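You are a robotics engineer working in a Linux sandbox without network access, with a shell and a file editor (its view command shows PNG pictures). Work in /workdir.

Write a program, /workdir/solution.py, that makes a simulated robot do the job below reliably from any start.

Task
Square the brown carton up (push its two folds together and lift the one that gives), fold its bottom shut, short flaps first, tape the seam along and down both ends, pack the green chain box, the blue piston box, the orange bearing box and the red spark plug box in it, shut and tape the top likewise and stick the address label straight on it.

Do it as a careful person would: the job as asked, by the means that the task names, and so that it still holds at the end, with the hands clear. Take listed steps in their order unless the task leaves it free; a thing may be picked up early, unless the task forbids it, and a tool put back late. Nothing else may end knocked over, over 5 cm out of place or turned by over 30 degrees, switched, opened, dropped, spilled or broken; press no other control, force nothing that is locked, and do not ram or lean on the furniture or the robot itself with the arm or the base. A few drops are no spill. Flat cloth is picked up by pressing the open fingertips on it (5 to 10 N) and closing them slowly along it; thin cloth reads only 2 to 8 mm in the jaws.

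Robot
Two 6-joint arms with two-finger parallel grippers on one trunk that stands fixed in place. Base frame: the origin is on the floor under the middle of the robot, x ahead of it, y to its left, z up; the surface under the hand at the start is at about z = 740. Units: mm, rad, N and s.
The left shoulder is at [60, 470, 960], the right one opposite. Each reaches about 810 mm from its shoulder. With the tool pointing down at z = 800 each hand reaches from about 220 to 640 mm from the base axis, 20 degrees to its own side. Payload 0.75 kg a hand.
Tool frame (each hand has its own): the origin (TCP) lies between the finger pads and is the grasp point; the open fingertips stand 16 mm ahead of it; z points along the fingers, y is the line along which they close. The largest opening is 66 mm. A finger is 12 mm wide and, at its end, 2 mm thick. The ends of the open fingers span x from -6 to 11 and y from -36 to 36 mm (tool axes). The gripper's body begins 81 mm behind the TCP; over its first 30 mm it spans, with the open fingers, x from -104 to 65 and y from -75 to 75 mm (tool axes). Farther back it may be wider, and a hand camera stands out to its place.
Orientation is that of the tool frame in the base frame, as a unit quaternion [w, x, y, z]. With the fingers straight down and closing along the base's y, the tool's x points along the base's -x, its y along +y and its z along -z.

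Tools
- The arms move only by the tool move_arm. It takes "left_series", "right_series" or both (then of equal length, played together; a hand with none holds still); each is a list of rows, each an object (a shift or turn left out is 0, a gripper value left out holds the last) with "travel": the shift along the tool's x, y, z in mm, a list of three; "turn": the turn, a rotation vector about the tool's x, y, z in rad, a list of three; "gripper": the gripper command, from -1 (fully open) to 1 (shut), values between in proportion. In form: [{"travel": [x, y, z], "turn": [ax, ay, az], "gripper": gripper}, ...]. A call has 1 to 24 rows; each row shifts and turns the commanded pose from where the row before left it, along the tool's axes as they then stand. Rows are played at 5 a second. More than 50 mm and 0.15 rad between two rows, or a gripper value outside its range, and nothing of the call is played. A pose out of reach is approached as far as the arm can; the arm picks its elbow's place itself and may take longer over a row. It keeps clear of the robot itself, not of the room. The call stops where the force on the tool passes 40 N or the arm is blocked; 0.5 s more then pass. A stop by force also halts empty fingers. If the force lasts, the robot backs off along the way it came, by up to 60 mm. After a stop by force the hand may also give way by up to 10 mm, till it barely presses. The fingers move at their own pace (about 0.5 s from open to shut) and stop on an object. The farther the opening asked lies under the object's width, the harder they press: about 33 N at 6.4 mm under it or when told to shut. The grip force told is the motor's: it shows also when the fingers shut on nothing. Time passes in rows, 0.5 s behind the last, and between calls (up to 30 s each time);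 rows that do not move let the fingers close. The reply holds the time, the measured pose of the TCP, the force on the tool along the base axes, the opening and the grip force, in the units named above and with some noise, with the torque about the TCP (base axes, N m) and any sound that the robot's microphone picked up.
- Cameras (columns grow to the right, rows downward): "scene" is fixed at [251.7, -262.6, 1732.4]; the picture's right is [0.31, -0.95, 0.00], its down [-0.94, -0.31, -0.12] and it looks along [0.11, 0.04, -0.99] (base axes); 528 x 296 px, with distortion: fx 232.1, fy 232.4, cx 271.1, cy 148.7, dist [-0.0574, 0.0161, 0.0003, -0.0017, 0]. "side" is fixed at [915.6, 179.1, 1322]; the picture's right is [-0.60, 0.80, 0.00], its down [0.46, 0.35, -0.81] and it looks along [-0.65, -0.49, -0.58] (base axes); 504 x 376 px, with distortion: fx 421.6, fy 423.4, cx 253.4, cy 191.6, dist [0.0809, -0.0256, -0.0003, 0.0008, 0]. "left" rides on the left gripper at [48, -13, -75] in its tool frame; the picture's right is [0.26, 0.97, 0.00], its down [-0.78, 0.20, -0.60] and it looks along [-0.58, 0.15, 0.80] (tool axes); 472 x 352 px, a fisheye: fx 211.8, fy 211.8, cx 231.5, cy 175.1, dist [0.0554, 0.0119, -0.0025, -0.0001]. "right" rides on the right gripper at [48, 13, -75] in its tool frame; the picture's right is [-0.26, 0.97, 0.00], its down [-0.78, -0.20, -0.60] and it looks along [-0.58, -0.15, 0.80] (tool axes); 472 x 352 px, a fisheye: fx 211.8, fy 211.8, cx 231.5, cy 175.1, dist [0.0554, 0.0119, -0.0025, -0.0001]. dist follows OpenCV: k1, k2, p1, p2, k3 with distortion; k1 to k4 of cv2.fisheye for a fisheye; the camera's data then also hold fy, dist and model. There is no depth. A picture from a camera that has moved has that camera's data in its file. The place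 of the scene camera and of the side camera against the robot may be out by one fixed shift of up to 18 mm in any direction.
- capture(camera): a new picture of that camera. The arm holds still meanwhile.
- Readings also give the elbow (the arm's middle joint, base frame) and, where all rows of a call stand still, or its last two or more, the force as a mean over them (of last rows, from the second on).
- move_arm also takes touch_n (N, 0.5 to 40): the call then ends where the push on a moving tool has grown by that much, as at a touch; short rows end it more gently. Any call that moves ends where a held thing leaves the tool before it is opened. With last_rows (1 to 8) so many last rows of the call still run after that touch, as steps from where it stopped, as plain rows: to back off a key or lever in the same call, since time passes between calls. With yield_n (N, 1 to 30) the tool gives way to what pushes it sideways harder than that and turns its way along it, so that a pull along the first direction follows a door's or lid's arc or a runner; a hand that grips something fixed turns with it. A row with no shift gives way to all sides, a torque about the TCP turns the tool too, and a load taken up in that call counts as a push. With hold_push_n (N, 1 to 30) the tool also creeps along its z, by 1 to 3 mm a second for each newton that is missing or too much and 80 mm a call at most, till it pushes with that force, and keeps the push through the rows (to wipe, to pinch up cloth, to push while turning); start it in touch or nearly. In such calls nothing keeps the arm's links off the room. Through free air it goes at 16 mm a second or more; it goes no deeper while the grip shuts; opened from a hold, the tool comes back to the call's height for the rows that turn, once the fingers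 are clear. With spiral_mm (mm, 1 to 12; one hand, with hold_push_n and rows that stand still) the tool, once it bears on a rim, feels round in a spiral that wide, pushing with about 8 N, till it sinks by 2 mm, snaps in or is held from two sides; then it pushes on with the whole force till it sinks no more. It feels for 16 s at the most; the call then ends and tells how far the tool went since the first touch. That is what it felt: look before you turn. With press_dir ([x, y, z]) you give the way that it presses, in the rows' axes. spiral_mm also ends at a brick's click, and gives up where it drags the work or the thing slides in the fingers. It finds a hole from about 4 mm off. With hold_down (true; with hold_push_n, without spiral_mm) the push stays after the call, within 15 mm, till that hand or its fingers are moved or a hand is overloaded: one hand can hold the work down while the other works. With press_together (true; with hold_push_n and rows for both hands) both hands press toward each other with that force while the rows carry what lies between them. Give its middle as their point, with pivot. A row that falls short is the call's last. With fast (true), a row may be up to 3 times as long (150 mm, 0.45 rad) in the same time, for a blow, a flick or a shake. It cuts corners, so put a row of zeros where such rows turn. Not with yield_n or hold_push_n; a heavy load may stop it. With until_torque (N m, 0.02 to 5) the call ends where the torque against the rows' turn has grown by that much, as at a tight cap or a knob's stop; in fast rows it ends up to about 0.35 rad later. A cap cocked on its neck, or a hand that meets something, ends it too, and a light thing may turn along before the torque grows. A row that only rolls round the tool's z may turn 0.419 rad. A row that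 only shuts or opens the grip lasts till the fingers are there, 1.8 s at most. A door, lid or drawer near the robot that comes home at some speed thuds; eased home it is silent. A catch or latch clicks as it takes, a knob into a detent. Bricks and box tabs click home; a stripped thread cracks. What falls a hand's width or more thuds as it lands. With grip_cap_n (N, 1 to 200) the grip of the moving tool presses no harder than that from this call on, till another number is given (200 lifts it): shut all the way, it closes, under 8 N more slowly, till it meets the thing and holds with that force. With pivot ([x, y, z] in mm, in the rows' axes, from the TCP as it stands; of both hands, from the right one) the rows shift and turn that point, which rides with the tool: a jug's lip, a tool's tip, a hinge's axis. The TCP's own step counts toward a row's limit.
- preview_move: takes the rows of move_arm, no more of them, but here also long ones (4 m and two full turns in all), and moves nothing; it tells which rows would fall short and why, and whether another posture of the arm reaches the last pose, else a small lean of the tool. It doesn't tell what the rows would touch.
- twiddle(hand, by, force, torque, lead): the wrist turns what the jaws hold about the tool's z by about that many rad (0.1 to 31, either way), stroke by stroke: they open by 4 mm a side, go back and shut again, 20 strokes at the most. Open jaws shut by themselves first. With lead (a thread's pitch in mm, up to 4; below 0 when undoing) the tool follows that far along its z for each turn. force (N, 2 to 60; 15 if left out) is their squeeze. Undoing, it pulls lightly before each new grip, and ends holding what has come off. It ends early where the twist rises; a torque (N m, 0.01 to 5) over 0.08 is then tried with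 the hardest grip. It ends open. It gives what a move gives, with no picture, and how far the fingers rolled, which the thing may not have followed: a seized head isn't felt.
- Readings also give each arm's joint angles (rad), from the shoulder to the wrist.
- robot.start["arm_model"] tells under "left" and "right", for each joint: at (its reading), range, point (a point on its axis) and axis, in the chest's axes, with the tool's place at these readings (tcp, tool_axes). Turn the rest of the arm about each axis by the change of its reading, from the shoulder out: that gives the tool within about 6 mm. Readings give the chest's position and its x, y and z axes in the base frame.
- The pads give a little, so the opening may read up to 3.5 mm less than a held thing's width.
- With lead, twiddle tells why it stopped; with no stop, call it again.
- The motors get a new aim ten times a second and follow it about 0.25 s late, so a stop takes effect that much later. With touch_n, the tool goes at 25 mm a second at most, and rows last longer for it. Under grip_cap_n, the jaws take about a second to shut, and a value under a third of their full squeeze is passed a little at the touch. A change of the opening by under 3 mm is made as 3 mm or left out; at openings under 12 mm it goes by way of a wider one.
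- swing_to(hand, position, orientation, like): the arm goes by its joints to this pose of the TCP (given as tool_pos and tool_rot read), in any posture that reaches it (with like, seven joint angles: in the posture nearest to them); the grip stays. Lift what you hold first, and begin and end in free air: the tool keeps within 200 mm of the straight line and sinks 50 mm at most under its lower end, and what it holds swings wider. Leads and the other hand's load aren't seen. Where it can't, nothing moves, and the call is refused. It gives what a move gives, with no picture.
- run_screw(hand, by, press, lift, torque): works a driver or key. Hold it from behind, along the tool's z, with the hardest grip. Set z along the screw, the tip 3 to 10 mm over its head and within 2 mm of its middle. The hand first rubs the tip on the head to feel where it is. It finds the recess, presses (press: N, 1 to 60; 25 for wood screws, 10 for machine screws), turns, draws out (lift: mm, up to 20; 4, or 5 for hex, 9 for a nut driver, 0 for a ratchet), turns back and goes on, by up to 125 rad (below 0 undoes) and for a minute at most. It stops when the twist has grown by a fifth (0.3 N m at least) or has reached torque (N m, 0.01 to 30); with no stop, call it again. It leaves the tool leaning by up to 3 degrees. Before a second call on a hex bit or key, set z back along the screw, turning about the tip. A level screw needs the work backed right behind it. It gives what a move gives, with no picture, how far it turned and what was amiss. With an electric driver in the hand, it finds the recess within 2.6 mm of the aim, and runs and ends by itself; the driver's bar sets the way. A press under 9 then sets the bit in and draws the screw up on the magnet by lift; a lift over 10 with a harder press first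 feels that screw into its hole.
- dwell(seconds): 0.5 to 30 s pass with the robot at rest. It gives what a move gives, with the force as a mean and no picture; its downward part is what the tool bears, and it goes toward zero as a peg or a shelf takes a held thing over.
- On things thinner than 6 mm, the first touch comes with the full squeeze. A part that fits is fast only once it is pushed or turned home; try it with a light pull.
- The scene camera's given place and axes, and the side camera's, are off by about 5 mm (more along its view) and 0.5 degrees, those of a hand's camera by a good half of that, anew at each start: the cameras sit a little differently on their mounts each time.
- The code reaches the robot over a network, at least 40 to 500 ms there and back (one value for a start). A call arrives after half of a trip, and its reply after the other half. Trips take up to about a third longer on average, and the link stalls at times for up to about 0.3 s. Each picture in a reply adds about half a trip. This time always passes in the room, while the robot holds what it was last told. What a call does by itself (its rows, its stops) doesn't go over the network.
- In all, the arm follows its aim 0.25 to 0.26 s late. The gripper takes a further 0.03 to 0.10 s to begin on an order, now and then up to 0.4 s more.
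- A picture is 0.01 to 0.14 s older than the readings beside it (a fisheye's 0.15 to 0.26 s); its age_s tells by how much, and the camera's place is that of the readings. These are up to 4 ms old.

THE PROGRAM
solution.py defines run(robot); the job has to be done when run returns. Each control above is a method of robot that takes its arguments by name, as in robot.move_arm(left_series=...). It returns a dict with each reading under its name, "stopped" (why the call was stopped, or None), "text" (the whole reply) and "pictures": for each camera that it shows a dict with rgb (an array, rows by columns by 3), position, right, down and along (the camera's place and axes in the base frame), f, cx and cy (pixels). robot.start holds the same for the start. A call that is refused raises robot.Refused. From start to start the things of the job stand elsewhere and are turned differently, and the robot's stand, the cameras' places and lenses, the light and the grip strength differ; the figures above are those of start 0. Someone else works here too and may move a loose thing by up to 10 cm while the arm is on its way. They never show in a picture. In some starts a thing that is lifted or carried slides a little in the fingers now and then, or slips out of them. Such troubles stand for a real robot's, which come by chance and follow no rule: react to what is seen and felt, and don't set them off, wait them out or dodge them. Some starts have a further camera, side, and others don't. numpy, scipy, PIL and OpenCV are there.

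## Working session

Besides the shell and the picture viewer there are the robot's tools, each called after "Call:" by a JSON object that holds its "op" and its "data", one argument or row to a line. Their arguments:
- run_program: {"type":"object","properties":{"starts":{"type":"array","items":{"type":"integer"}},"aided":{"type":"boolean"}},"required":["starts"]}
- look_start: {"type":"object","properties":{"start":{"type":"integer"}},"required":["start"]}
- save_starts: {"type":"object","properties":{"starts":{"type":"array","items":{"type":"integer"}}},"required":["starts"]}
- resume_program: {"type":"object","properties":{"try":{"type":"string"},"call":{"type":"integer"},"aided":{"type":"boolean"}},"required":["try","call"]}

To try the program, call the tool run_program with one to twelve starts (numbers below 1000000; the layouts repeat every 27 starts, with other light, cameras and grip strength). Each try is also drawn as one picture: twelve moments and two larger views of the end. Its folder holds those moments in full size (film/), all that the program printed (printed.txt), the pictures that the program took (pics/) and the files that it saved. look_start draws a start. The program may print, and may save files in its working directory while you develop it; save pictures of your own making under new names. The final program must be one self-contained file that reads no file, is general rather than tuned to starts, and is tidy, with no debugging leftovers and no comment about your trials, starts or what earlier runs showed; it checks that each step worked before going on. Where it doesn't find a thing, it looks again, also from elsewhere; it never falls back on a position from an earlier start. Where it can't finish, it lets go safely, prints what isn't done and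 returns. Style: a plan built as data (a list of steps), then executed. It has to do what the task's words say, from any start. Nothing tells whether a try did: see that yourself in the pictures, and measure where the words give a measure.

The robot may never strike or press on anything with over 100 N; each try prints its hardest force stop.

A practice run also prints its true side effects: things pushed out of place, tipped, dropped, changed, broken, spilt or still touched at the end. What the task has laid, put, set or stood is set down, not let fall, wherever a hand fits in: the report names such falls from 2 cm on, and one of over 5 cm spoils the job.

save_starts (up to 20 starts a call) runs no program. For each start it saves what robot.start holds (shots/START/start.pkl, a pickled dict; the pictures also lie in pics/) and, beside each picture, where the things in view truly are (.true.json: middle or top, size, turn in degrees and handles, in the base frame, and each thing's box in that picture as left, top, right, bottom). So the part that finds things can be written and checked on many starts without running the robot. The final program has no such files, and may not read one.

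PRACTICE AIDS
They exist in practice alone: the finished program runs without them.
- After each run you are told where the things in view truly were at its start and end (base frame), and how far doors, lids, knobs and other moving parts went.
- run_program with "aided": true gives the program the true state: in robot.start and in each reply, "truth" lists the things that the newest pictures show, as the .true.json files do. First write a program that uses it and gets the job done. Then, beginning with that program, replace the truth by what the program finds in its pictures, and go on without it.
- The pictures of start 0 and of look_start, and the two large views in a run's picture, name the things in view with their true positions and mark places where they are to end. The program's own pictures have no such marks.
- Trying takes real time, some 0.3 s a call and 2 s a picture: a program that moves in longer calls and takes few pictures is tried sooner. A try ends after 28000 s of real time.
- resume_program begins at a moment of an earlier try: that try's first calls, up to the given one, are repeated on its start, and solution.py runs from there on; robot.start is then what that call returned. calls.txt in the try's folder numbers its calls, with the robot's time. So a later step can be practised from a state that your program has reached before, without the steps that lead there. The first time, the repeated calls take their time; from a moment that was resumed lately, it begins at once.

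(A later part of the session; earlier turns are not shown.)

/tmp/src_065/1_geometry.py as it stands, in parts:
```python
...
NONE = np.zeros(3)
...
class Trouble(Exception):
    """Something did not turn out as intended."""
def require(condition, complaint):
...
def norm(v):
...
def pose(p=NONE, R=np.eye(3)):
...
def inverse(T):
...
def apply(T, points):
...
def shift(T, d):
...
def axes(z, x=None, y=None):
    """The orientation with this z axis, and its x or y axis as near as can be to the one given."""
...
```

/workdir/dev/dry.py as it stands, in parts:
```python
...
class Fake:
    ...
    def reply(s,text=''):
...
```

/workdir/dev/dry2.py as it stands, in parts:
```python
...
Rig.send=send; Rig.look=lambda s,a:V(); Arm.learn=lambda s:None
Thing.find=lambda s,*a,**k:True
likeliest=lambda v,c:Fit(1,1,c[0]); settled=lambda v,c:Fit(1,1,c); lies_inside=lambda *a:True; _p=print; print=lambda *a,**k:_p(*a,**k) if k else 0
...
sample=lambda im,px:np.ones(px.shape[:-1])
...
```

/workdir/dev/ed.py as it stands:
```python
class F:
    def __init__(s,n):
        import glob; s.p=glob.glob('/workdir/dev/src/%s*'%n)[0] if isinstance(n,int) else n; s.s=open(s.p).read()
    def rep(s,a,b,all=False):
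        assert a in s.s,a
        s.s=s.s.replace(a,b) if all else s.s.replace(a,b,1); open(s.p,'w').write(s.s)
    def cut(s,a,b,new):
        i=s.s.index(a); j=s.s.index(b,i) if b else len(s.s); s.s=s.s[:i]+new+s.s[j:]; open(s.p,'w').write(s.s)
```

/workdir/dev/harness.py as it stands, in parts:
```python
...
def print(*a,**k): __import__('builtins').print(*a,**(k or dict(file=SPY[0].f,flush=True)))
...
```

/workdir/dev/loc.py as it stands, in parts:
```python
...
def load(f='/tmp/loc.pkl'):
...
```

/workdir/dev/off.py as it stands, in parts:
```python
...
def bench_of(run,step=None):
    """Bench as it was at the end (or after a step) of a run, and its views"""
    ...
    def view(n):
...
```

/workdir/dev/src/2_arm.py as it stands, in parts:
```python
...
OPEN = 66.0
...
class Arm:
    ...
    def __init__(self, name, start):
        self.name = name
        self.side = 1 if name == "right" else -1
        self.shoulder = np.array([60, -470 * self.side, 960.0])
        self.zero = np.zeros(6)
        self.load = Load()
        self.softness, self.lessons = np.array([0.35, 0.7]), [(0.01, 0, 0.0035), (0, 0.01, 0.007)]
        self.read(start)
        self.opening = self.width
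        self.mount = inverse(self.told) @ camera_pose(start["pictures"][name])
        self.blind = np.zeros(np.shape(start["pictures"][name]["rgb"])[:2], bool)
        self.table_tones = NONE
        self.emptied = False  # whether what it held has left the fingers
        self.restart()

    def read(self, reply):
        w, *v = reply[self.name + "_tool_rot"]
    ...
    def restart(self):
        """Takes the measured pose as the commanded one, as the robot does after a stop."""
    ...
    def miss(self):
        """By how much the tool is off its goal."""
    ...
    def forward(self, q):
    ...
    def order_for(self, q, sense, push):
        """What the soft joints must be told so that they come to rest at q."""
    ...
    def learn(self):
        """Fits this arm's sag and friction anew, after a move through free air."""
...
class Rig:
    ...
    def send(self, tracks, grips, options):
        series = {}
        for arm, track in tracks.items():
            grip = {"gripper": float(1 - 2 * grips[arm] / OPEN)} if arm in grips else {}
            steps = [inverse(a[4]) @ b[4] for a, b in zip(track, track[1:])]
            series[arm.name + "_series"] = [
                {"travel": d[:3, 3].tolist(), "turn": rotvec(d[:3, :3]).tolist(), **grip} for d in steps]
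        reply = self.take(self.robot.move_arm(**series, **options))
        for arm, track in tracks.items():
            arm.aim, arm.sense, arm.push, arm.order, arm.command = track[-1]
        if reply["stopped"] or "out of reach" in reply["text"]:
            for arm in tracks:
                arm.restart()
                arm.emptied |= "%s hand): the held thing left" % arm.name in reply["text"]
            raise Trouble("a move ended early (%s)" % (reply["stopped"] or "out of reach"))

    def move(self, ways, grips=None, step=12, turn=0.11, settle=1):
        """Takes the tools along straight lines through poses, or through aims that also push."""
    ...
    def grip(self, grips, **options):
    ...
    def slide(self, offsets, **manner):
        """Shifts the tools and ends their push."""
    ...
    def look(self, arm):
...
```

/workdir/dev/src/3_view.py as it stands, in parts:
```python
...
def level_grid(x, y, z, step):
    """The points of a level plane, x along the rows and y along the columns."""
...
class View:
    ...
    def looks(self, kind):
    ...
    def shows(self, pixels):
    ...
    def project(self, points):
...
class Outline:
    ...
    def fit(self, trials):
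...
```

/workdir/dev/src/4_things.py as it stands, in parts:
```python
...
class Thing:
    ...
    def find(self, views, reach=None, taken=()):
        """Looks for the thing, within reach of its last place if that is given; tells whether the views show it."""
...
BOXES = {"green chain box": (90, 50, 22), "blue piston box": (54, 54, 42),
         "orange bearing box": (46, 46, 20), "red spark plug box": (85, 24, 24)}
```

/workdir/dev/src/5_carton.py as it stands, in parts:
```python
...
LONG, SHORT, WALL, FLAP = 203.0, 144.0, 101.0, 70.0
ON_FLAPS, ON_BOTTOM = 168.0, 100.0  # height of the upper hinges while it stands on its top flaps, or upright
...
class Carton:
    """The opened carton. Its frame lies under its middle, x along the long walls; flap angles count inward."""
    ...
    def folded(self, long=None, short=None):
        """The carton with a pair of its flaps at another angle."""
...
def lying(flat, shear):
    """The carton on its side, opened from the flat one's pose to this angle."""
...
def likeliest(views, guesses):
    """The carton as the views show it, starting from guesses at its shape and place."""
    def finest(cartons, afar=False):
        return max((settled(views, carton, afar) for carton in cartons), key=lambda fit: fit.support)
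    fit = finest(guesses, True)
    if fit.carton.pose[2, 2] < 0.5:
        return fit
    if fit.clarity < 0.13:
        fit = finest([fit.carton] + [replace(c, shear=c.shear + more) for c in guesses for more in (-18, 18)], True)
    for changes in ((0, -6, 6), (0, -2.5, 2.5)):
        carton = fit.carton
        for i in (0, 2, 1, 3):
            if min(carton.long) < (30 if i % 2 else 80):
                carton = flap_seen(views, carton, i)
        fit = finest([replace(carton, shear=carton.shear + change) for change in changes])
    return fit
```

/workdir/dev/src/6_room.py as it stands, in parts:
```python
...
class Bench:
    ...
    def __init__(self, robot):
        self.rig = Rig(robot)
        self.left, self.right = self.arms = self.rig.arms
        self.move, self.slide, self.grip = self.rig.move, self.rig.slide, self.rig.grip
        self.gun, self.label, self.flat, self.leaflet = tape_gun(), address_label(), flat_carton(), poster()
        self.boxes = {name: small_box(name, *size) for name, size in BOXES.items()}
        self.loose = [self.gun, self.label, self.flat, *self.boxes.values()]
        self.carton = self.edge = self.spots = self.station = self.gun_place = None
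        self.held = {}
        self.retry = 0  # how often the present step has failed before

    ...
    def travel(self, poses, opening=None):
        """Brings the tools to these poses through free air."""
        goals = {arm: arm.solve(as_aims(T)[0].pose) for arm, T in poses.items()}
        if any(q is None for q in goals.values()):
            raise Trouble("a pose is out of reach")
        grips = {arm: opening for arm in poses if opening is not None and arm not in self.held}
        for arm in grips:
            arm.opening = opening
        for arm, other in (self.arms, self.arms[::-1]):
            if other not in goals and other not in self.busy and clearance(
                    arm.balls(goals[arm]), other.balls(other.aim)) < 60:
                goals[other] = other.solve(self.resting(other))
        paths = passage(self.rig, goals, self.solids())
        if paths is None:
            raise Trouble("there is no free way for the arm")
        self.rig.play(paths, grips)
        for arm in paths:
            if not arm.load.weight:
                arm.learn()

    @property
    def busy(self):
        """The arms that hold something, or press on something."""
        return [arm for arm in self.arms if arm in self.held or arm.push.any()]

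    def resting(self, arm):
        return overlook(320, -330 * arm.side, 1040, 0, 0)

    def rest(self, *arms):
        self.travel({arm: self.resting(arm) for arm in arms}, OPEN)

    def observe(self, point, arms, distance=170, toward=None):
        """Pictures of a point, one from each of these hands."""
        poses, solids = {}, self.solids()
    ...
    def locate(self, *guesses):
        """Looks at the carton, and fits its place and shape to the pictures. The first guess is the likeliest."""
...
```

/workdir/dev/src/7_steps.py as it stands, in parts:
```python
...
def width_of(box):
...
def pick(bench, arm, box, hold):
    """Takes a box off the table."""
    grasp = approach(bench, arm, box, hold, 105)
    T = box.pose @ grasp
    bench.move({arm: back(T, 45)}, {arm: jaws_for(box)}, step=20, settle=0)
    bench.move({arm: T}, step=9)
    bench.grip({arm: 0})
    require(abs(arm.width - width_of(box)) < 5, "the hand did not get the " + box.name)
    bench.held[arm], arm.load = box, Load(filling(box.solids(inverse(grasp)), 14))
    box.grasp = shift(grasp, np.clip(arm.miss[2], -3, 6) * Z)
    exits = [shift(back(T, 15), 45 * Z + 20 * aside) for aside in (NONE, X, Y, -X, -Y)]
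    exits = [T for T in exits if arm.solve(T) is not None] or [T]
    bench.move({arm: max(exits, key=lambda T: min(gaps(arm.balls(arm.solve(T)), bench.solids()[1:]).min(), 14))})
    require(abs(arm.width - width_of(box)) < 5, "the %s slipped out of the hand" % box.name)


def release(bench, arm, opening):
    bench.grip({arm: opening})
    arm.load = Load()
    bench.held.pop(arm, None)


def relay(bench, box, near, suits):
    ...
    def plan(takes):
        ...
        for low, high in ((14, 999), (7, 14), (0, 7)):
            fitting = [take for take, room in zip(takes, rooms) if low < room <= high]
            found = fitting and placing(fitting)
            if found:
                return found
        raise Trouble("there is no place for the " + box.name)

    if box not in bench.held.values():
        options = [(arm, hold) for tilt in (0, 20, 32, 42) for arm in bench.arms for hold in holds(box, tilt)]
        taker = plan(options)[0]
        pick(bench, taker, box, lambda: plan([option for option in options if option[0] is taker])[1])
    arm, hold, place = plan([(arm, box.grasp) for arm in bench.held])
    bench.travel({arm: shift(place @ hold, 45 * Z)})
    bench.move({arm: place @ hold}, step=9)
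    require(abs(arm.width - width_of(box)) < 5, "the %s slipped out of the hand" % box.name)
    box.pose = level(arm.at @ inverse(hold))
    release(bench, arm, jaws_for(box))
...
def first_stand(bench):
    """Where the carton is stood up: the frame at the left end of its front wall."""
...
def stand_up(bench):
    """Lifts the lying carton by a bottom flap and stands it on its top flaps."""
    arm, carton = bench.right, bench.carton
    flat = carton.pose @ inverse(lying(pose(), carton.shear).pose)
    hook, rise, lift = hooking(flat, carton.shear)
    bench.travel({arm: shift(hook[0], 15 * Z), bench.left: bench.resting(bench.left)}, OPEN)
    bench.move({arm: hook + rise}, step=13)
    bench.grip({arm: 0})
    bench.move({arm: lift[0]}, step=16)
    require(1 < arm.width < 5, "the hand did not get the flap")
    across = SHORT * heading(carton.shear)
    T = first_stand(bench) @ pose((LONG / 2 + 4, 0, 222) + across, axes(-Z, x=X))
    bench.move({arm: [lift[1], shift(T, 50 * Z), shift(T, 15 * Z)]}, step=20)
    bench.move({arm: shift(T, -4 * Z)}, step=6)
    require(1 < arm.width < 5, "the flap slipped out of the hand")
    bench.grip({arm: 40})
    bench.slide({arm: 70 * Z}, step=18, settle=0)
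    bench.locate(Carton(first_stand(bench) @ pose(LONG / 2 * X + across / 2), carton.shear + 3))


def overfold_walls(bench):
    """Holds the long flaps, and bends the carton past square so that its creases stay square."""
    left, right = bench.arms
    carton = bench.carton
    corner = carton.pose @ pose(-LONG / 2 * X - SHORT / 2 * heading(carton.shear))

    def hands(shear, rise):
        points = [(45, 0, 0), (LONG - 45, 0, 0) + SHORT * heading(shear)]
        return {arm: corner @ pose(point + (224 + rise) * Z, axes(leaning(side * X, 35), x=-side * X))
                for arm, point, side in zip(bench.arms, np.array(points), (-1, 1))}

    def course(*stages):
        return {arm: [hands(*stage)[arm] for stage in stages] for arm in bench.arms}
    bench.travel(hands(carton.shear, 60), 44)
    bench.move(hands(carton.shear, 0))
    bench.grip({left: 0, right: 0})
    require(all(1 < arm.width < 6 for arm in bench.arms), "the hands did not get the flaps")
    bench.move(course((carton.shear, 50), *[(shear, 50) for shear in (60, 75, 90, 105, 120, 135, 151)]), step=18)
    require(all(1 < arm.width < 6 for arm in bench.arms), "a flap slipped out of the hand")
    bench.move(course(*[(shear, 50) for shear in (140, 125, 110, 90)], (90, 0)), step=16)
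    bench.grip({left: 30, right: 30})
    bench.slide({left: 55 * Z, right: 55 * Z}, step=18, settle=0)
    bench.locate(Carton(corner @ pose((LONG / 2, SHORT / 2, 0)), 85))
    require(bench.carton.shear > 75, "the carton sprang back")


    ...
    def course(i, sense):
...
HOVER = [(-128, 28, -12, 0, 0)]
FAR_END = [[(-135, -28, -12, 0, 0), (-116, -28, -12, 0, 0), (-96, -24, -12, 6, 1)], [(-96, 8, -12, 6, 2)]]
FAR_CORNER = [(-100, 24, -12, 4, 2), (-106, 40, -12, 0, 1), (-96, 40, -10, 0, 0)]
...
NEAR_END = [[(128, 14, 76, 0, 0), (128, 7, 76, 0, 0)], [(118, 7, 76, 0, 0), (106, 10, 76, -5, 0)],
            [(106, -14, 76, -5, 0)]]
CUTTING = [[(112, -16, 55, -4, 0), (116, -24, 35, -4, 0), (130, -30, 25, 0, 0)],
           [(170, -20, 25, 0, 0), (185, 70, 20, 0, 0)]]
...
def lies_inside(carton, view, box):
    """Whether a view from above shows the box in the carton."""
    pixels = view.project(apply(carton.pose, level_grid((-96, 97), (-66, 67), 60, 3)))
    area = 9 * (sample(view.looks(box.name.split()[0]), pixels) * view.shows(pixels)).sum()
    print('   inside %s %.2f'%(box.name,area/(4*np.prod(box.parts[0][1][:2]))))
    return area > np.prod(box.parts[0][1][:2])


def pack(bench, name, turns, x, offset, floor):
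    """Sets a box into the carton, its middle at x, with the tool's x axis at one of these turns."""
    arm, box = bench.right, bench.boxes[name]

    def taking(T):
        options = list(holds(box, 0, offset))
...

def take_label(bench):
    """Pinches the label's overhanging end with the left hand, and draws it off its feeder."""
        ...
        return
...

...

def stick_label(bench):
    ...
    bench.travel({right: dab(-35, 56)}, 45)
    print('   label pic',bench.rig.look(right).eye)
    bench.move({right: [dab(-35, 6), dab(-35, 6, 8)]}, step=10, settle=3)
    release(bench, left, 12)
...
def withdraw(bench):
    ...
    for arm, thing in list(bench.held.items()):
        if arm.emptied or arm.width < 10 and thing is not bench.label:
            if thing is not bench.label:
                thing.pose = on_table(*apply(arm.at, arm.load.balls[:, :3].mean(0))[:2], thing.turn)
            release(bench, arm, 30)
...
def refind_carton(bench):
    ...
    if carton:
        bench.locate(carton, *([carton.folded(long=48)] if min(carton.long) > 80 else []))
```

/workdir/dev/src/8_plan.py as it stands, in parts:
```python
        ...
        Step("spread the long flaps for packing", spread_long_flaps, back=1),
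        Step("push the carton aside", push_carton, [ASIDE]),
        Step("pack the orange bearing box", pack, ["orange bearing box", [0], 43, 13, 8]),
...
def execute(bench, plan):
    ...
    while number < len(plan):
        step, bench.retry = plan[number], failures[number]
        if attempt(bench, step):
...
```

View /workdir/v/a.png

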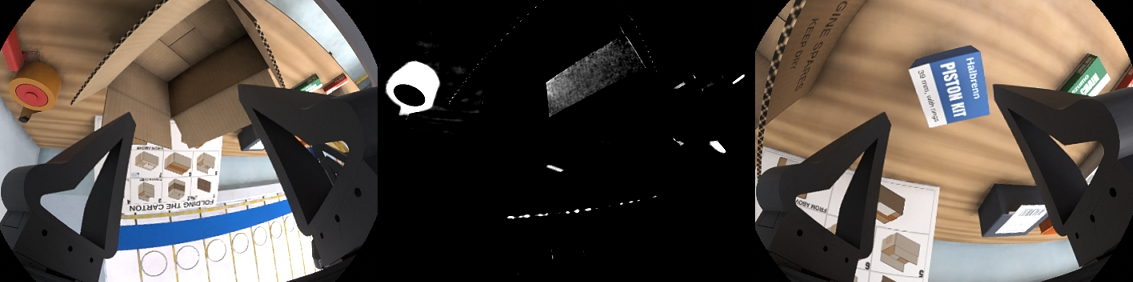

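```bash
cd /workdir; sed -n '/^def take_gun/,/^def turn_over/p' dev/src/7_steps.py; for s in 66 64; do sed -n '/== tape the bottom/,/== put the tape/p' runs/071_start$s/log.txt | awk '/== put the/{exit} 1' | tail -14 | head -11 | cut -c1-130; done
```

```text
def take_gun(bench):
    """Lifts the gun in a light grip, so that it swings nose down until its handle rests on the palm."""
    arm, gun = bench.right, bench.gun

    def room(grasp):
        return ease(arm, [back(gun.pose @ grasp, distance) for distance in (280, 130, 0)], FIXTURES, OPEN)
    grasps = [GUN_GRASP @ pose(R=rz(twist)) for twist in (0, -4, 4, -8, 8, -12, 12)]
    grasp = approach(bench, arm, gun, lambda: best(grasps, room, 7, "take the tape gun"), 130)
    T = gun.pose @ grasp
    bench.move({arm: [back(T, 50), T]}, step=14)
    bench.grip({arm: 0}, grip_cap_n=12)
    require(17 < arm.width < 26, "the hand did not get the tape gun")
    bench.gun_place = gun.pose if bench.gun_place is None else bench.gun_place
    held = inverse(GUN_HANGING)
    bench.held[arm] = gun
    arm.load = Load(filling(gun.solids(held)), 3.5, apply(held, (20, -5, 29)), apply(held, ROLLER))
    bench.slide({arm: 280 * Z}, step=15, settle=3)
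    bench.grip({arm: 0}, grip_cap_n=200)
    require(17 < arm.width < 26, "the tape gun slipped out of the hand")


def rolling(carton, rows, side=0):
    """The right hand's aims for rows of the roller's course."""
    aims = []
    for x, z, slope, along, upward in rows:
        handle = Z * cos(slope) + carton.along * sin(slope)
        R = axes(carton.across, x=-handle)
        aims.append(Aim(pose(carton.point(x, side, z) - R @ ROLLER, R) @ GUN_HANGING,
                        along * carton.along + upward * Z))
    return aims


def seam_in(view, carton):
    """The shut carton, shifted and turned onto the seam that a view from its end shows, bare or under tape."""
    poses = [carton.pose @ pose(y * Y, rz(turn)) for y, turn in product(np.arange(-16, 17), np.arange(-9, 9.5, 0.5))]

    def along(kind, y):
        line = [(x, y, carton.rim + 6) for x in range(-70, 96, 5)]
        return sample(view.looks(kind), view.project(np.array([apply(T, line) for T in poses]))).mean(1)
    band = along("orange", -21) + along("orange", 21) - along("orange", -27) - along("orange", 27)
    return replace(carton, pose=poses[(along("crack", 0) + band / 2).argmax()])


def steer(bench):
    """The left hand's camera sees the seam and the roller: returns the track that brings the one over the other."""
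    view, arm = bench.rig.look(bench.left), bench.right
    carton = seam_in(view, bench.carton)
    x, y, z = apply(inverse(carton.pose) @ arm.at, arm.load.nose)
    sides = np.arange(-70, 71)
    grid = apply(carton.pose, [[(x, side, z + rise) for side in sides] for rise in range(-4, 24, 2)])
    band = np.r_[-np.ones(12), np.ones(47), -np.ones(12)] / 47
    scores = np.convolve(sample(view.looks("orange"), view.project(grid)).mean(0), band, "same")
    print('      steer x%.0f z%.0f model %.0f seen %.0f k%.2f seam'%(x,z-carton.rim,y,sides[scores.argmax()],scores.max()),(inverse(bench.carton.pose)@carton.pose)[1,3].round(1),round(bearing(carton.along)-bearing(bench.carton.along),1))
    require(scores.max() > 0.25, "the tape gun's roller is not to be seen")
    return replace(carton, pose=shift(carton.pose, (y - sides[scores.argmax()]) * carton.across))


def tape_seam(bench):
    """Runs the tape up the far end, along the seam and down the near end, while the left hand holds the carton."""
    left, right = bench.arms
    carton, sounds = bench.carton, bench.rig.sounds

    def on_seam(x, z, force=0):
        return Aim(tip(carton.point(x, 0, z), leaning(carton.along, 42), x=carton.along), -force * Z)

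    def aside(toward):
        return [Aim(tip(carton.point(-30, y, z), leaning(toward, 50), x=-toward), -force * Z)
                for y, z, force in ((-80, 50, 0), (-50, 30, 0), (-50, 6, 0), (-50, 6, 15))]
    pressing = best([aside(rz(swing) @ -carton.across) for swing in (25, 32, 39, 46, 53)],
                    lambda way: ease(left, way, FIXTURES), what="hold the carton")
    bench.travel({left: on_seam(70, 90)}, OPEN)
    bench.move({left: [on_seam(70, 50), on_seam(70, 25, 10)]}, step=10, settle=0)
    bench.move({left: on_seam(70, 8, 18)}, {left: 50}, step=6)
    require(left.miss[2] < 12, "the long flaps did not go down")
    bench.carton = carton = carton.folded(90, 90)
    bench.travel({right: rolling(carton, HOVER)})
    bench.move({right: rolling(steer(bench), HOVER)})
    track = steer(bench)
    sounds.clear()
    for leg in FAR_END:
        bench.move({right: rolling(track, leg)}, step=8)
    require("rip" in sounds, "the tape did not take on the far end")
    for leg in [FAR_CORNER, *SEAM]:
        bench.move({right: rolling(track, leg)}, step=8)
        track = steer(bench)
    bench.move({left: on_seam(85, 35)}, step=10, settle=0)
    bench.slide({left: 20 * carton.along - 120 * carton.across}, grips={left: 0}, step=25, settle=0)
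    bench.travel({left: pressing[0]}, 0)
    bench.move({left: pressing[1:]})
    for leg in NEAR_CORNER + NEAR_END:
        bench.move({right: rolling(track, leg, -3)}, step=8)
    for leg in CUTTING:
        bench.move({right: rolling(track, leg)}, step=12)
    bench.move({left: pressing[0]}, step=15, settle=0)
    bench.rest(left)


def return_gun(bench):
    arm, gun, home = bench.right, bench.gun, bench.gun_place

    def lowering(place):
        """The gun's nose meets the table first, and then its handle comes down."""
        return [shift(place @ about((140, 0, 0), ry(35 * (1 - k))) @ between(GUN_HANGING, GUN_GRASP, k),
                      3 * k * Z - 6 * place[:3, 0]) for k in np.linspace(0, 1, 5)]
    if arm not in bench.held:
        take_gun(bench)
    places = [home @ pose(R=rz(twist)) for twist in (0, -4, 4, -8, 8, -12, 12)]
    place = best(places, lambda T: ease(arm, lowering(T), FIXTURES, load=Load()), 7, "put the tape gun down")
    way = lowering(place)
    bench.travel({arm: shift(way[0], 110 * Z)})
    bench.move({arm: way[0]}, step=15)
    arm.load = arm.load._replace(weight=0)
    bench.move({arm: way[1:]})
    release(bench, arm, OPEN)
    gun.pose = place
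    bench.slide({arm: 130 * Z}, step=22)
    bench.confirm(gun, [bench.rig.look(arm)])
    far, turn = apart(home, gun.pose)
    require(far < 32 and turn < 0.4, "the tape gun does not lie where it was")


def inspect_tape(bench):
    """Looks at the carton from both ends, and makes sure that the tape runs along the seam and down the ends."""
    carton = bench.carton
    views = [view for arm, end in ((bench.right, -1), (bench.left, 1))
             for view in bench.observe(carton.point(end * 100, 0, 0), [arm], 150, bearing(end * carton.along))]
    bench.carton = carton = likeliest(views, [carton]).carton
    parts = {"the far end": ([(-104, z) for z in range(-28, -5, 3)], views[:1]),
             "the seam": ([(x, 6) for x in range(-92, 93, 4)], views),
             "the near end": ([(104, z) for z in range(-28, -5, 3)], views[1:])}
    tape_cover(views, carton)
    for name, (course, seeing) in parts.items():
        grid = np.array([[carton.point(x, y, z) for y in range(-16, 17, 2)] for x, z in course])
        cover = np.max([sample(view.looks("orange"), view.project(grid)).mean(1) for view in seeing], 0)
        require(np.sum(cover < 0.3) < 2, "tape is missing on " + name)


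# ---------------------------------------------------------------- steps: turning over, packing and labelling

def turn_over(bench):
#160 406s L [461 -65 961] e[-2 -3  3] w0.0 f23
#161 409s L [445 -90 915] e[ 0 -3  1] p[  0   0 -15] w0.0 f16
#162 414s R [ 282  -23 1111] e[ 0 -2 -4] p[ 0  0 -7] w21.8 f12 heard: rip, rip
#163 420s R [ 184   47 1004] e[ 1 -2 -9] p[ 0  0 -8] w21.8 f15 heard: rip
#164 422s R [158  63 993] e[ -4  -2 -13] p[ 0  0 -7] w21.8 f16 heard: rip
#165 424s R [145  75 984] e[ 0 -1 -8] w21.8 f7
#166 426s R [163  65 981] e[  0   1 -13] p[ 4 -3  0] w21.8 f20 heard: rip
#167 427s R [164  63 970] e[ 1  0 -1] p[ 4 -3  0] w21.8 f7
#168 431s R [ 243    1 1060] e[-1  0 -7] w21.8 f15
#169 435s R [ 208   22 1167] e[-5 -1 -4] w21.8 f22 heard: snap
#170 436s L [462 -65 949] e[ 0 -3 -9] w0.0 f6
#172 394s L [441 -59 961] e[-1  0  3] w0.0 f15
#173 396s L [428 -89 915] e[ 0 -4  1] p[  0   0 -15] w0.0 f15
#174 401s R [ 270  -25 1118] e[4 0 3] p[ 0  0 -7] w21.7 f8 heard: rip, rip
#175 407s R [ 161   36 1010] e[ 1  2 -3] p[ 0  0 -8] w22.0 f12
#176 408s R [ 132   48 1000] e[-4  2 -6] p[ 0  0 -7] w21.7 f12 heard: rip
#177 410s R [120  59 989] e[ 2  2 -2] w21.7 f2
#178 412s R [134  50 986] e[-3  4 -9] p[ 4 -2  0] w22.0 f21 heard: rip
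#179 413s R [136  49 970] e[-1  3 -1] p[ 4 -2  0] w22.0 f7 heard: rip
#180 417s R [ 224   -3 1064] e[-2  4 -3] w22.0 f15 heard: rip
#181 420s R [ 188   13 1170] e[-4  1 -2] w22.0 f18 heard: snap
#182 421s L [441 -61 949] e[-1 -2 -9] w0.0 f5
```

```bash
cd /workdir; sed -n '/^def turn_over/,/^def push_carton/p' dev/src/7_steps.py | head -42; grep -n "width_of(box)" dev/src/7_steps.py | cut -c1-140
```

```text
def turn_over(bench):
    """Clamps the carton between a fingertip and two, lifts it and rolls it upright about the clamp."""
    left, right = bench.arms
    bench.locate(bench.carton)
    start = shift(bench.carton.pose, 106 * Z)
    high, end = shift(bench.station, 185 * Z) @ pose(R=rz(20)), shift(bench.station, 68 * Z)

    def roller(frame, roll, lead, gap=0):
        Q, slope = ry(-roll - lead), 30 * cos(roll)
        return frame @ tip((0, 74 + gap, 0), Q @ (-Y * cos(slope) - Z * sin(slope)), y=Q @ X)

    def room(lead):
        stages = [(start, 0), *[(high, roll) for roll in range(0, 181, 30)], (end, 180)]
        return ease(right, [roller(frame, roll, lead) for frame, roll in stages], FIXTURES, 60)
    lead = best((10, 18, 26), room, what="turn the carton over")

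    def hands(frame, roll, force=0, gap=0):
        across, toward = frame[:3, 1], heading(90)
        pivot = tip(apply(frame, (0, -74 - gap, 0)), leaning(toward, 55), x=toward)
        return Aim(pivot, force * across), Aim(roller(frame, roll, lead, gap), -force * across)

    def go(*stages, **manner):
        bench.move(dict(zip(bench.arms, map(list, zip(*[hands(*stage) for stage in stages])))), **manner)

    def clamped():
        span = apply(right.at, 16 * Z) - apply(left.at, 16 * Z)
        return abs(norm(span) - 148) < 14
    first = hands(shift(start, 15 * Z), 0, gap=45)
    left.opening = 0
    bench.travel({left: first[0]}, 0)
    bench.travel({right: first[1]}, 60)
    go((start, 0, 0, 20), (start, 0), (start, 0, 10), step=10, settle=2)
    go((shift(start, 60 * Z), 0, 10), (high, 0, 10), step=10)
    require(clamped(), "the hands did not get the carton between them")
    go(*[(high, roll, 10) for roll in range(15, 181, 15)], step=10)
    require(clamped(), "the carton slipped out from between the hands")
    go((shift(end, 50 * Z), 180, 10), (end, 180, 10), step=10)
    go((end, 180, 0), (shift(end, 10 * Z), 180, 0, 40), step=12, settle=0)
    bench.locate(Carton(bench.station, rim=ON_BOTTOM))


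def push_carton(bench, offset):
56:def width_of(box):
61:    return min(OPEN, width_of(box) + 22)
86:    require(abs(arm.width - width_of(box)) < 5, "the hand did not get the " + box.name)
92:    require(abs(arm.width - width_of(box)) < 5, "the %s slipped out of the hand" % box.name)
105:        spots = bench.spots[gaps(np.pad(bench.spots + 15 * Z, ((0, 0), (0, 1))), solids) > width_of(box) / 2 + 14]
131:    require(abs(arm.width - width_of(box)) < 5, "the %s slipped out of the hand" % box.name)
724:    require(abs(arm.width - width_of(box)) < 5, "the %s slipped out of the hand" % name)
726:    release(bench, arm, width_of(box) + 10)
```

```bash
cd /workdir; cat > /tmp/e.py <<'EOF'
from ed import F
f=F(7)
f.rep('''    require(abs(arm.width - width_of(box)) < 5, "the hand did not get the " + box.name)''','''    require(any(abs(arm.width - size) < 5 for size in BOXES[box.name]), "the hand did not get the " + box.name)''')
f.rep('require(abs(arm.width - width_of(box)) < 5, "the %s slipped','require(arm.width > 14, "the %s slipped',all=True)
f.rep("release(bench, arm, width_of(box) + 10)","release(bench, arm, arm.width + 11)")
f.rep('''def release(bench, arm, opening):
''','''def release(bench, arm, opening):
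    if arm.miss[2] > 14:
        bench.slide({arm: (arm.miss[2] - 4) * Z})
''')
f.rep("for tilt in (0, 20, 32, 42) for arm","for tilt in (0, 20, 32, 42, 52) for arm")
# standing up
f.rep('''    arm, carton = bench.right, bench.carton
    flat = carton.pose @ inverse(lying(pose(), carton.shear).pose)
''','''    arm, carton = bench.right, bench.carton
    if carton.stands:
        return
    flat = carton.pose @ inverse(lying(pose(), carton.shear).pose)
''')
f.rep('''    T = first_stand(bench) @ pose((LONG / 2 + 4, 0, 222) + across, axes(-Z, x=X))
''','''    T = first_stand(bench) @ pose((LONG / 2 + 4, 0, 222) + across, axes(-Z, x=X))
    bench.coming = Carton(first_stand(bench) @ pose(LONG / 2 * X + across / 2), carton.shear + 3)
''')
f.rep('''    bench.grip({arm: 40})
    bench.slide({arm: 70 * Z}, step=18, settle=0)
    bench.locate(Carton(first_stand(bench) @ pose(LONG / 2 * X + across / 2), carton.shear + 3))
''','''    release(bench, arm, 40)
    bench.slide({arm: 70 * Z}, step=18, settle=0)
    bench.locate(bench.coming)
''')
f.rep('''    bench.move(course((carton.shear, 50),''','''    bench.coming = Carton(corner @ pose((LONG / 2, SHORT / 2, 0)), 85)
    bench.move(course((carton.shear, 50),''')
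f.rep("    bench.locate(Carton(corner @ pose((LONG / 2, SHORT / 2, 0)), 85))\n","    bench.locate(bench.coming)\n")
f.rep('''    bench.locate(bench.carton)
    start = shift(bench.carton.pose, 106 * Z)
''','''    if bench.carton.rim == ON_BOTTOM:
        return
    bench.locate(bench.carton)
    bench.coming = Carton(bench.station, rim=ON_BOTTOM)
    start = shift(bench.carton.pose, 106 * Z)
''')
f.rep("    bench.locate(Carton(bench.station, rim=ON_BOTTOM))\n","    bench.locate(bench.coming)\n")
f.rep('''        bench.locate(carton, *([carton.folded(long=48)] if min(carton.long) > 80 else []))''','''        sprung = [carton.folded(long=48)] if min(carton.long) > 80 else []
        bench.locate(carton, *sprung, *filter(None, [bench.coming]))''')
# tape
f.rep("FAR_END = [[(-135, -28, -12, 0, 0), (-116, -28, -12, 0, 0), (-96, -24, -12, 6, 1)]","FAR_END = [[(-135, -33, -12, 0, 0), (-116, -33, -12, 0, 0), (-96, -29, -12, 6, 1)]")
f.rep("            [(106, -14, 76, -5, 0)]]","            [(105, -8, 76, -6, 0), (105, -28, 74, -6, 0)]]")
f.rep("CUTTING = [[(112, -16, 55, -4, 0), (116, -24, 35, -4, 0), (130, -30, 25, 0, 0)],","CUTTING = [[(110, -30, 55, -5, 0), (116, -32, 35, -4, 0), (130, -32, 25, 0, 0)],")
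f.rep("(-50, 6, 0), (-50, 6, 15))]","(-50, 6, 0), (-50, 6, 18))]")
# inside
f.rep('''    area = 9 * (sample(view.looks(box.name.split()[0]), pixels) * view.shows(pixels)).sum()''','''    area = 9 * np.sum((sample(view.looks(box.name.split()[0]), pixels) > 0.9) & view.shows(pixels))''')
# label
f.rep('''    bench.grip({arm: 0})
    bench.move({arm: [shift(T, rise * Z - out * inward) for rise, out in ((15, 30), (75, 90), (150, 90))]}, step=8)
    print('   label pic',bench.rig.look(arm).eye)
    require(0.15 < arm.width < 2, "the hand did not get the label")
    bench.held[arm] = label
''','''    bench.grip({arm: 0})
    bench.held[arm] = label
    bench.move({arm: [shift(T, rise * Z - out * inward) for rise, out in ((15, 30), (75, 90), (150, 90))]}, step=8)
    if on_feeder(bench.rig.look(arm), label):
        release(bench, arm, OPEN)
        raise Trouble("the hand did not get the label")
''')
f.rep('''def take_label(bench):''','''def on_feeder(view, label):
    """Whether a view shows the label still lying on its feeder."""
    pixels = view.project(apply(label.pose, level_grid((-25, 55), (-30, 31), label.height, 4)))
    print('   feeder %.2f'%sample(view.looks("white"), pixels).mean())
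    return sample(view.looks("white"), pixels).mean() > 0.35


def take_label(bench):''')
f.rep("    print('   label pic',bench.rig.look(right).eye)\n","")
f.rep("        if arm.emptied or arm.width < 10 and thing is not bench.label:\n            if thing is not bench.label:\n                thing.pose","        if thing is not bench.label and (arm.emptied or arm.width < 10):\n            thing.pose")
f=F(5)
f.rep('''    @property
    def long(self):''','''    @property
    def stands(self):
        return self.pose[2, 2] > 0.5

    @property
    def long(self):''')
f.rep("    if fit.carton.pose[2, 2] < 0.5:","    if not fit.carton.stands:")
f=F(6)
f.rep('''        self.held = {}
''','''        self.coming = None  # the carton as the present step is to leave it
        self.held = {}
''')
f.rep('''        for arm in paths:
            if not arm.load.weight:
                arm.learn()
''','''        for arm in paths:
            if arm.lost:
                arm.regain()
            elif not arm.load.weight:
                arm.learn()
''')
f=F(8)
f.rep("step, bench.retry = plan[number], failures[number]","step, bench.retry, bench.coming = plan[number], failures[number], None")
f=F(2)
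f.rep('''        self.restart()

    def read''','''        self.lost = False  # whether its commanded pose is in doubt
        self.restart()

    def read''')
f.rep('''    @property
    def goal(self):''','''    def regain(self):
        """Works the commanded pose out from where the arm has come to rest in free air."""
        self.aim, self.lost = self.reading + self.zero, False
        self.order = self.order_for(self.aim, self.sense, NONE)
        self.command = self.forward(self.order)

    @property
    def goal(self):''')
f.rep('''                arm.restart()
''','''                arm.restart()
                arm.lost = not reply["stopped"]
''')
EOF
dev/py /tmp/e.py; sed -i 's/^Thing.find=lambda s,\*a,\*\*k:True/Thing.find=lambda s,*a,**k:True; on_feeder=lambda *a:False/' dev/dry2.py; sed -n '/^def withdraw/,/free = /p' dev/src/7_steps.py
cat > /tmp/a.py <<'EOF'
from off import *
for run,ns in (('071_start72',(451,453,459)),('071_start66',(689,691,697))):
    b=bench_of(run,'inspect the top' if '66' in run else 'put the tape gun back after the top')
    for n in ns: b.label.find([b.view(ns[0])],20); on_feeder(b.view(n),b.label)
for run in ('071_start58','071_start64','071_start66','071_start72'):
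    b=bench_of(run,'push the carton aside'); P=[p for p in b.d['pics'] if p['step'].startswith('pack') and p['cam']=='right']; o=[]
    for p in P:
        v=b.view(p['n'])
        if norm((v.eye-b.carton.pose[:3,3])[:2])<130:
            pix=v.project(apply(b.carton.pose, level_grid((-96, 97), (-66, 67), 60, 3))); x=b.boxes[p['step'][9:]]
            o.append('%d%s %.2f'%(p['n'],x.name[0],9*np.sum((sample(v.looks(x.name.split()[0]),pix)>0.9)&v.shows(pix))/4/np.prod(x.parts[0][1][:2])))
    print(run,o)
EOF
dev/py /tmp/a.py; timeout 500 dev/py dev/dry2.py "[0,3,5,8,10,12,16,20,21,23,24,25]"
```

```text
def withdraw(bench):
    """After a mishap: notes what has left the hands, lets go of card and backs off."""
    for arm, thing in list(bench.held.items()):
        if thing is not bench.label and (arm.emptied or arm.width < 10):
            thing.pose = on_table(*apply(arm.at, arm.load.balls[:, :3].mean(0))[:2], thing.turn)
            release(bench, arm, 30)
    free = [arm for arm in bench.arms if arm not in bench.held]
   feeder 0.98
   feeder 0.99
   feeder 0.01
   feeder 0.92
   feeder 0.93
   feeder 0.04
071_start58 []
071_start64 ['256o 2.73', '261o 0.25', '282b 3.25', '287b 0.33', '307g 1.92', '312g 0.48']
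071_start66 ['490o 3.89', '495o 0.26', '516b 3.09', '521b 0.30', '541g 1.26', '546g 0.45', '566r 0.39', '571r 0.32']
071_start72 ['264o 3.25', '269o 0.27', '290b 1.11', '295b 0.27', '315g 1.77', '320g 0.50', '340r 2.29', '345r 0.11']
3 e279 876s/10s   
5 e165 896s/17s   
0 e177 937s/31s  room 3 turn the carton  l 
8 e279 869s/8s   
12 e150 885s/13s  room 5 pack the orange  l 
10 e285 871s/16s   
20 e342 904s/20s   
21 e273 894s/13s   
23 e273 879s/6s   
24 e171 884s/13s   
16 e186 953s/58s   
25 e201 943s/36s   
```

```bash
cd /workdir; cat > /tmp/a.py <<'EOF'
from off import *
for run,ns in (('071_start58',(318,346)),('071_start64',(261,287,312,328)),('071_start66',(495,521,546,571)),('071_start72',(269,295,320,345))):
    b=bench_of(run,'push the carton aside')
    for n in ns:
        v=b.view(n); pix=v.project(apply(b.carton.pose, level_grid((-96, 97), (-66, 67), 60, 3))); o=[]
        for k in ('orange bearing box','blue piston box','green chain box','red spark plug box'):
            x=b.boxes[k]; L=cv2.GaussianBlur(v.looks(k.split()[0]),(0,0),1.5)
            o.append('%s %s'%(k[0],'/'.join('%.2f'%(9*np.sum((sample(L,pix)>t)&v.shows(pix))/4/np.prod(x.parts[0][1][:2])) for t in (0.6,0.75))))
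        print(run[-2:],n,*o)
EOF
dev/py /tmp/a.py
```

```text
58 318 o 0.09/0.00 b 0.00/0.00 g 0.00/0.00 r 0.00/0.00
58 346 o 0.21/0.00 b 0.00/0.00 g 0.00/0.00 r 0.00/0.00
64 261 o 0.29/0.20 b 0.00/0.00 g 0.00/0.00 r 0.00/0.00
64 287 o 0.14/0.08 b 0.37/0.32 g 0.00/0.00 r 0.00/0.00
64 312 o 0.10/0.05 b 0.04/0.02 g 0.58/0.48 r 0.00/0.00
64 328 o 0.28/0.15 b 0.00/0.00 g 0.58/0.46 r 0.00/0.00
66 495 o 0.28/0.23 b 0.00/0.00 g 0.00/0.00 r 0.00/0.00
66 521 o 0.12/0.05 b 0.35/0.30 g 0.00/0.00 r 0.00/0.00
66 546 o 0.33/0.14 b 0.00/0.00 g 0.58/0.45 r 0.00/0.00
66 571 o 0.19/0.04 b 0.03/0.01 g 0.14/0.11 r 0.48/0.38
72 269 o 0.31/0.25 b 0.00/0.00 g 0.00/0.00 r 0.00/0.00
72 295 o 0.33/0.18 b 0.34/0.25 g 0.00/0.00 r 0.00/0.00
72 320 o 0.32/0.18 b 0.00/0.00 g 0.56/0.49 r 0.00/0.00
72 345 o 0.27/0.21 b 0.00/0.00 g 0.09/0.08 r 0.48/0.38
```

```bash
cd /workdir; cat > /tmp/e.py <<'EOF'
from ed import F
f=F(7)
f.cut('''    area = 9 * np.sum((sample(view.looks(box''','''def pack(bench''','''    colour = cv2.GaussianBlur(view.looks(box.name.split()[0]), (0, 0), 1.5)
    share = 9 * np.sum((sample(colour, pixels) > 0.75) & view.shows(pixels)) / np.prod(BOXES[box.name][:2])
    print('   inside %s %.2f'%(box.name,share))
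    return share > 0.08


''')
EOF
dev/py /tmp/e.py; dev/build "STOP='inspect the bottom'"
```

```text
2378 solution.py
```

Call:
{"op": "resume_program", "data": {
  "try": "071_start61",
  "call": 96,
  "aided": true
}}

```text
start 61: the program ran to its end; ended at 438 s after 97 calls; force stops 0; side effects: none; picture: runs/072_start61/film.png
truly, at the start (base frame, mm): brown carton middle [353.0, -1.0, 742.0], turned -95.0 degrees; green chain box middle [433.0, 190.0, 751.0], turned 147.0 degrees; brown carton inside top [309.0, 3.0, 813.0], turned -95.0 degrees; blue piston box middle [555.0, 126.0, 761.0], turned 178.0 degrees; orange bearing box middle [551.0, -33.0, 750.0], turned 180.0 degrees; red spark plug box middle [296.0, 289.0, 752.0], turned -4.0 degrees; address label middle [571.0, 251.0, 815.0], turned -86.0 degrees; brown carton back bottom flap middle [255.0, -133.0, 751.0], turned to 0.0 degrees (shut 90.0, open 0.0); brown carton back wall middle [341.0, -141.0, 751.0], turned to 178.0 degrees (shut 90.0, open 0.0); brown carton front bottom flap middle [267.0, 6.0, 742.0], turned to 0.0 degrees (shut 90.0, open 0.0); brown carton left bottom flap middle [274.0, 36.0, 748.0], turned to 0.0 degrees (shut 90.0, open 0.0); brown carton left wall middle [356.0, 29.0, 748.0], turned to 2.0 degrees (shut 90.0, open 0.0); label feeder middle [597.0, 253.0, 777.0], turned -86.0 degrees; brown carton left top flap middle [438.0, 21.0, 748.0], turned to 0.0 degrees (shut 90.0, open 0.0); brown carton back top flap middle [426.0, -148.0, 751.0], turned to 0.0 degrees (shut 90.0, open 0.0); brown carton front top flap middle [439.0, -9.0, 742.0], turned to 0.0 degrees (shut 90.0, open 0.0)
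truly, at the end (base frame, mm): brown carton middle [337.0, -179.0, 861.0], turned -30.0 degrees; green chain box middle [433.0, 190.0, 751.0], turned 147.0 degrees; brown carton inside top [373.0, -118.0, 906.0], turned -30.0 degrees; blue piston box middle [555.0, 126.0, 761.0], turned 178.0 degrees; orange bearing box middle [551.0, -33.0, 750.0], turned 180.0 degrees; red spark plug box middle [296.0, 289.0, 752.0], turned -4.0 degrees; address label middle [571.0, 251.0, 815.0], turned -86.0 degrees; brown carton right bottom flap middle [431.0, -151.0, 908.0], turned to 90.0 degrees (shut 90.0, open 0.0); brown carton left bottom flap middle [316.0, -85.0, 908.0], turned to 90.0 degrees (shut 90.0, open 0.0); brown carton right wall middle [462.0, -169.0, 861.0], turned to 89.2 degrees (shut 90.0, open 0.0); brown carton left wall middle [286.0, -66.0, 861.0], turned to 89.2 degrees (shut 90.0, open 0.0); brown carton front bottom flap middle [355.0, -149.0, 912.0], turned to 90.2 degrees (shut 90.0, open 0.0); brown carton back bottom flap middle [393.0, -87.0, 912.0], turned to 90.3 degrees (shut 90.0, open 0.0); brown carton back wall middle [411.0, -56.0, 861.0], turned to 90.8 degrees (shut 90.0, open 0.0); brown carton right top flap middle [462.0, -170.0, 779.0], turned to -1.1 degrees (shut 90.0, open 0.0); brown carton left top flap middle [285.0, -66.0, 779.0], turned to -1.2 degrees (shut 90.0, open 0.0)
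truly, parts that move: brown carton back bottom flap turns from 90 (shut) to 0 (open) degrees: 0 at the start, -76.1 to 90.4 on the way, 90.3 at the end; brown carton back wall turns from 90 (shut) to 0 (open) degrees: 178 at the start, 45 to 178 on the way, 90.8 at the end; brown carton front bottom flap turns from 90 (shut) to 0 (open) degrees: 0 at the start, -75.8 to 90.4 on the way, 90.2 at the end; brown carton left bottom flap turns from 90 (shut) to 0 (open) degrees: 0 at the start, -1.6 to 154.5 on the way, 90 at the end; brown carton left wall turns from 90 (shut) to 0 (open) degrees: 2 at the start, 2 to 135 on the way, 89.2 at the end; brown carton left top flap turns from 90 (shut) to 0 (open) degrees: 0 at the start, -1.9 to 0 on the way, -1.2 at the end; brown carton back top flap turns from 90 (shut) to 0 (open) degrees: 0 at the start, -1 to 5.3 on the way, 2 at the end; brown carton front top flap turns from 90 (shut) to 0 (open) degrees: 0 at the start, -2.4 to 3.2 on the way, 0.8 at the end
```

```bash
cd /workdir; dev/sum 072 | cut -c1-160; sed -n '/== fold the bottom long/,/== have/p' runs/072_start61/log.txt | cut -c1-150 | grep -E "p\[|locate"; dev/build AGAIN=True
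```

```text
072_start61 (L7) end #190 435s inspect the bottom tape (5 min) | k [0.178, 0.205, 0.222]
   cover 1599999999999999 59999999999999999999999999999 9999999993000000
#111 261s L [ 401 -101  923] e[ 1 -2  2] p[ 0  0 -9] w33.3 f12 R [ 394 -118  928] e[0 3 7] p[ 0  0 -9] w33.3 f14
   locate [ 400. -106.] y146 shear 88 flaps [47 84 47 96] k0.222 1.4s err [4. 3.] 0.1 sh-1 fl[ 1 -3  1  9]
2378 solution.py
```

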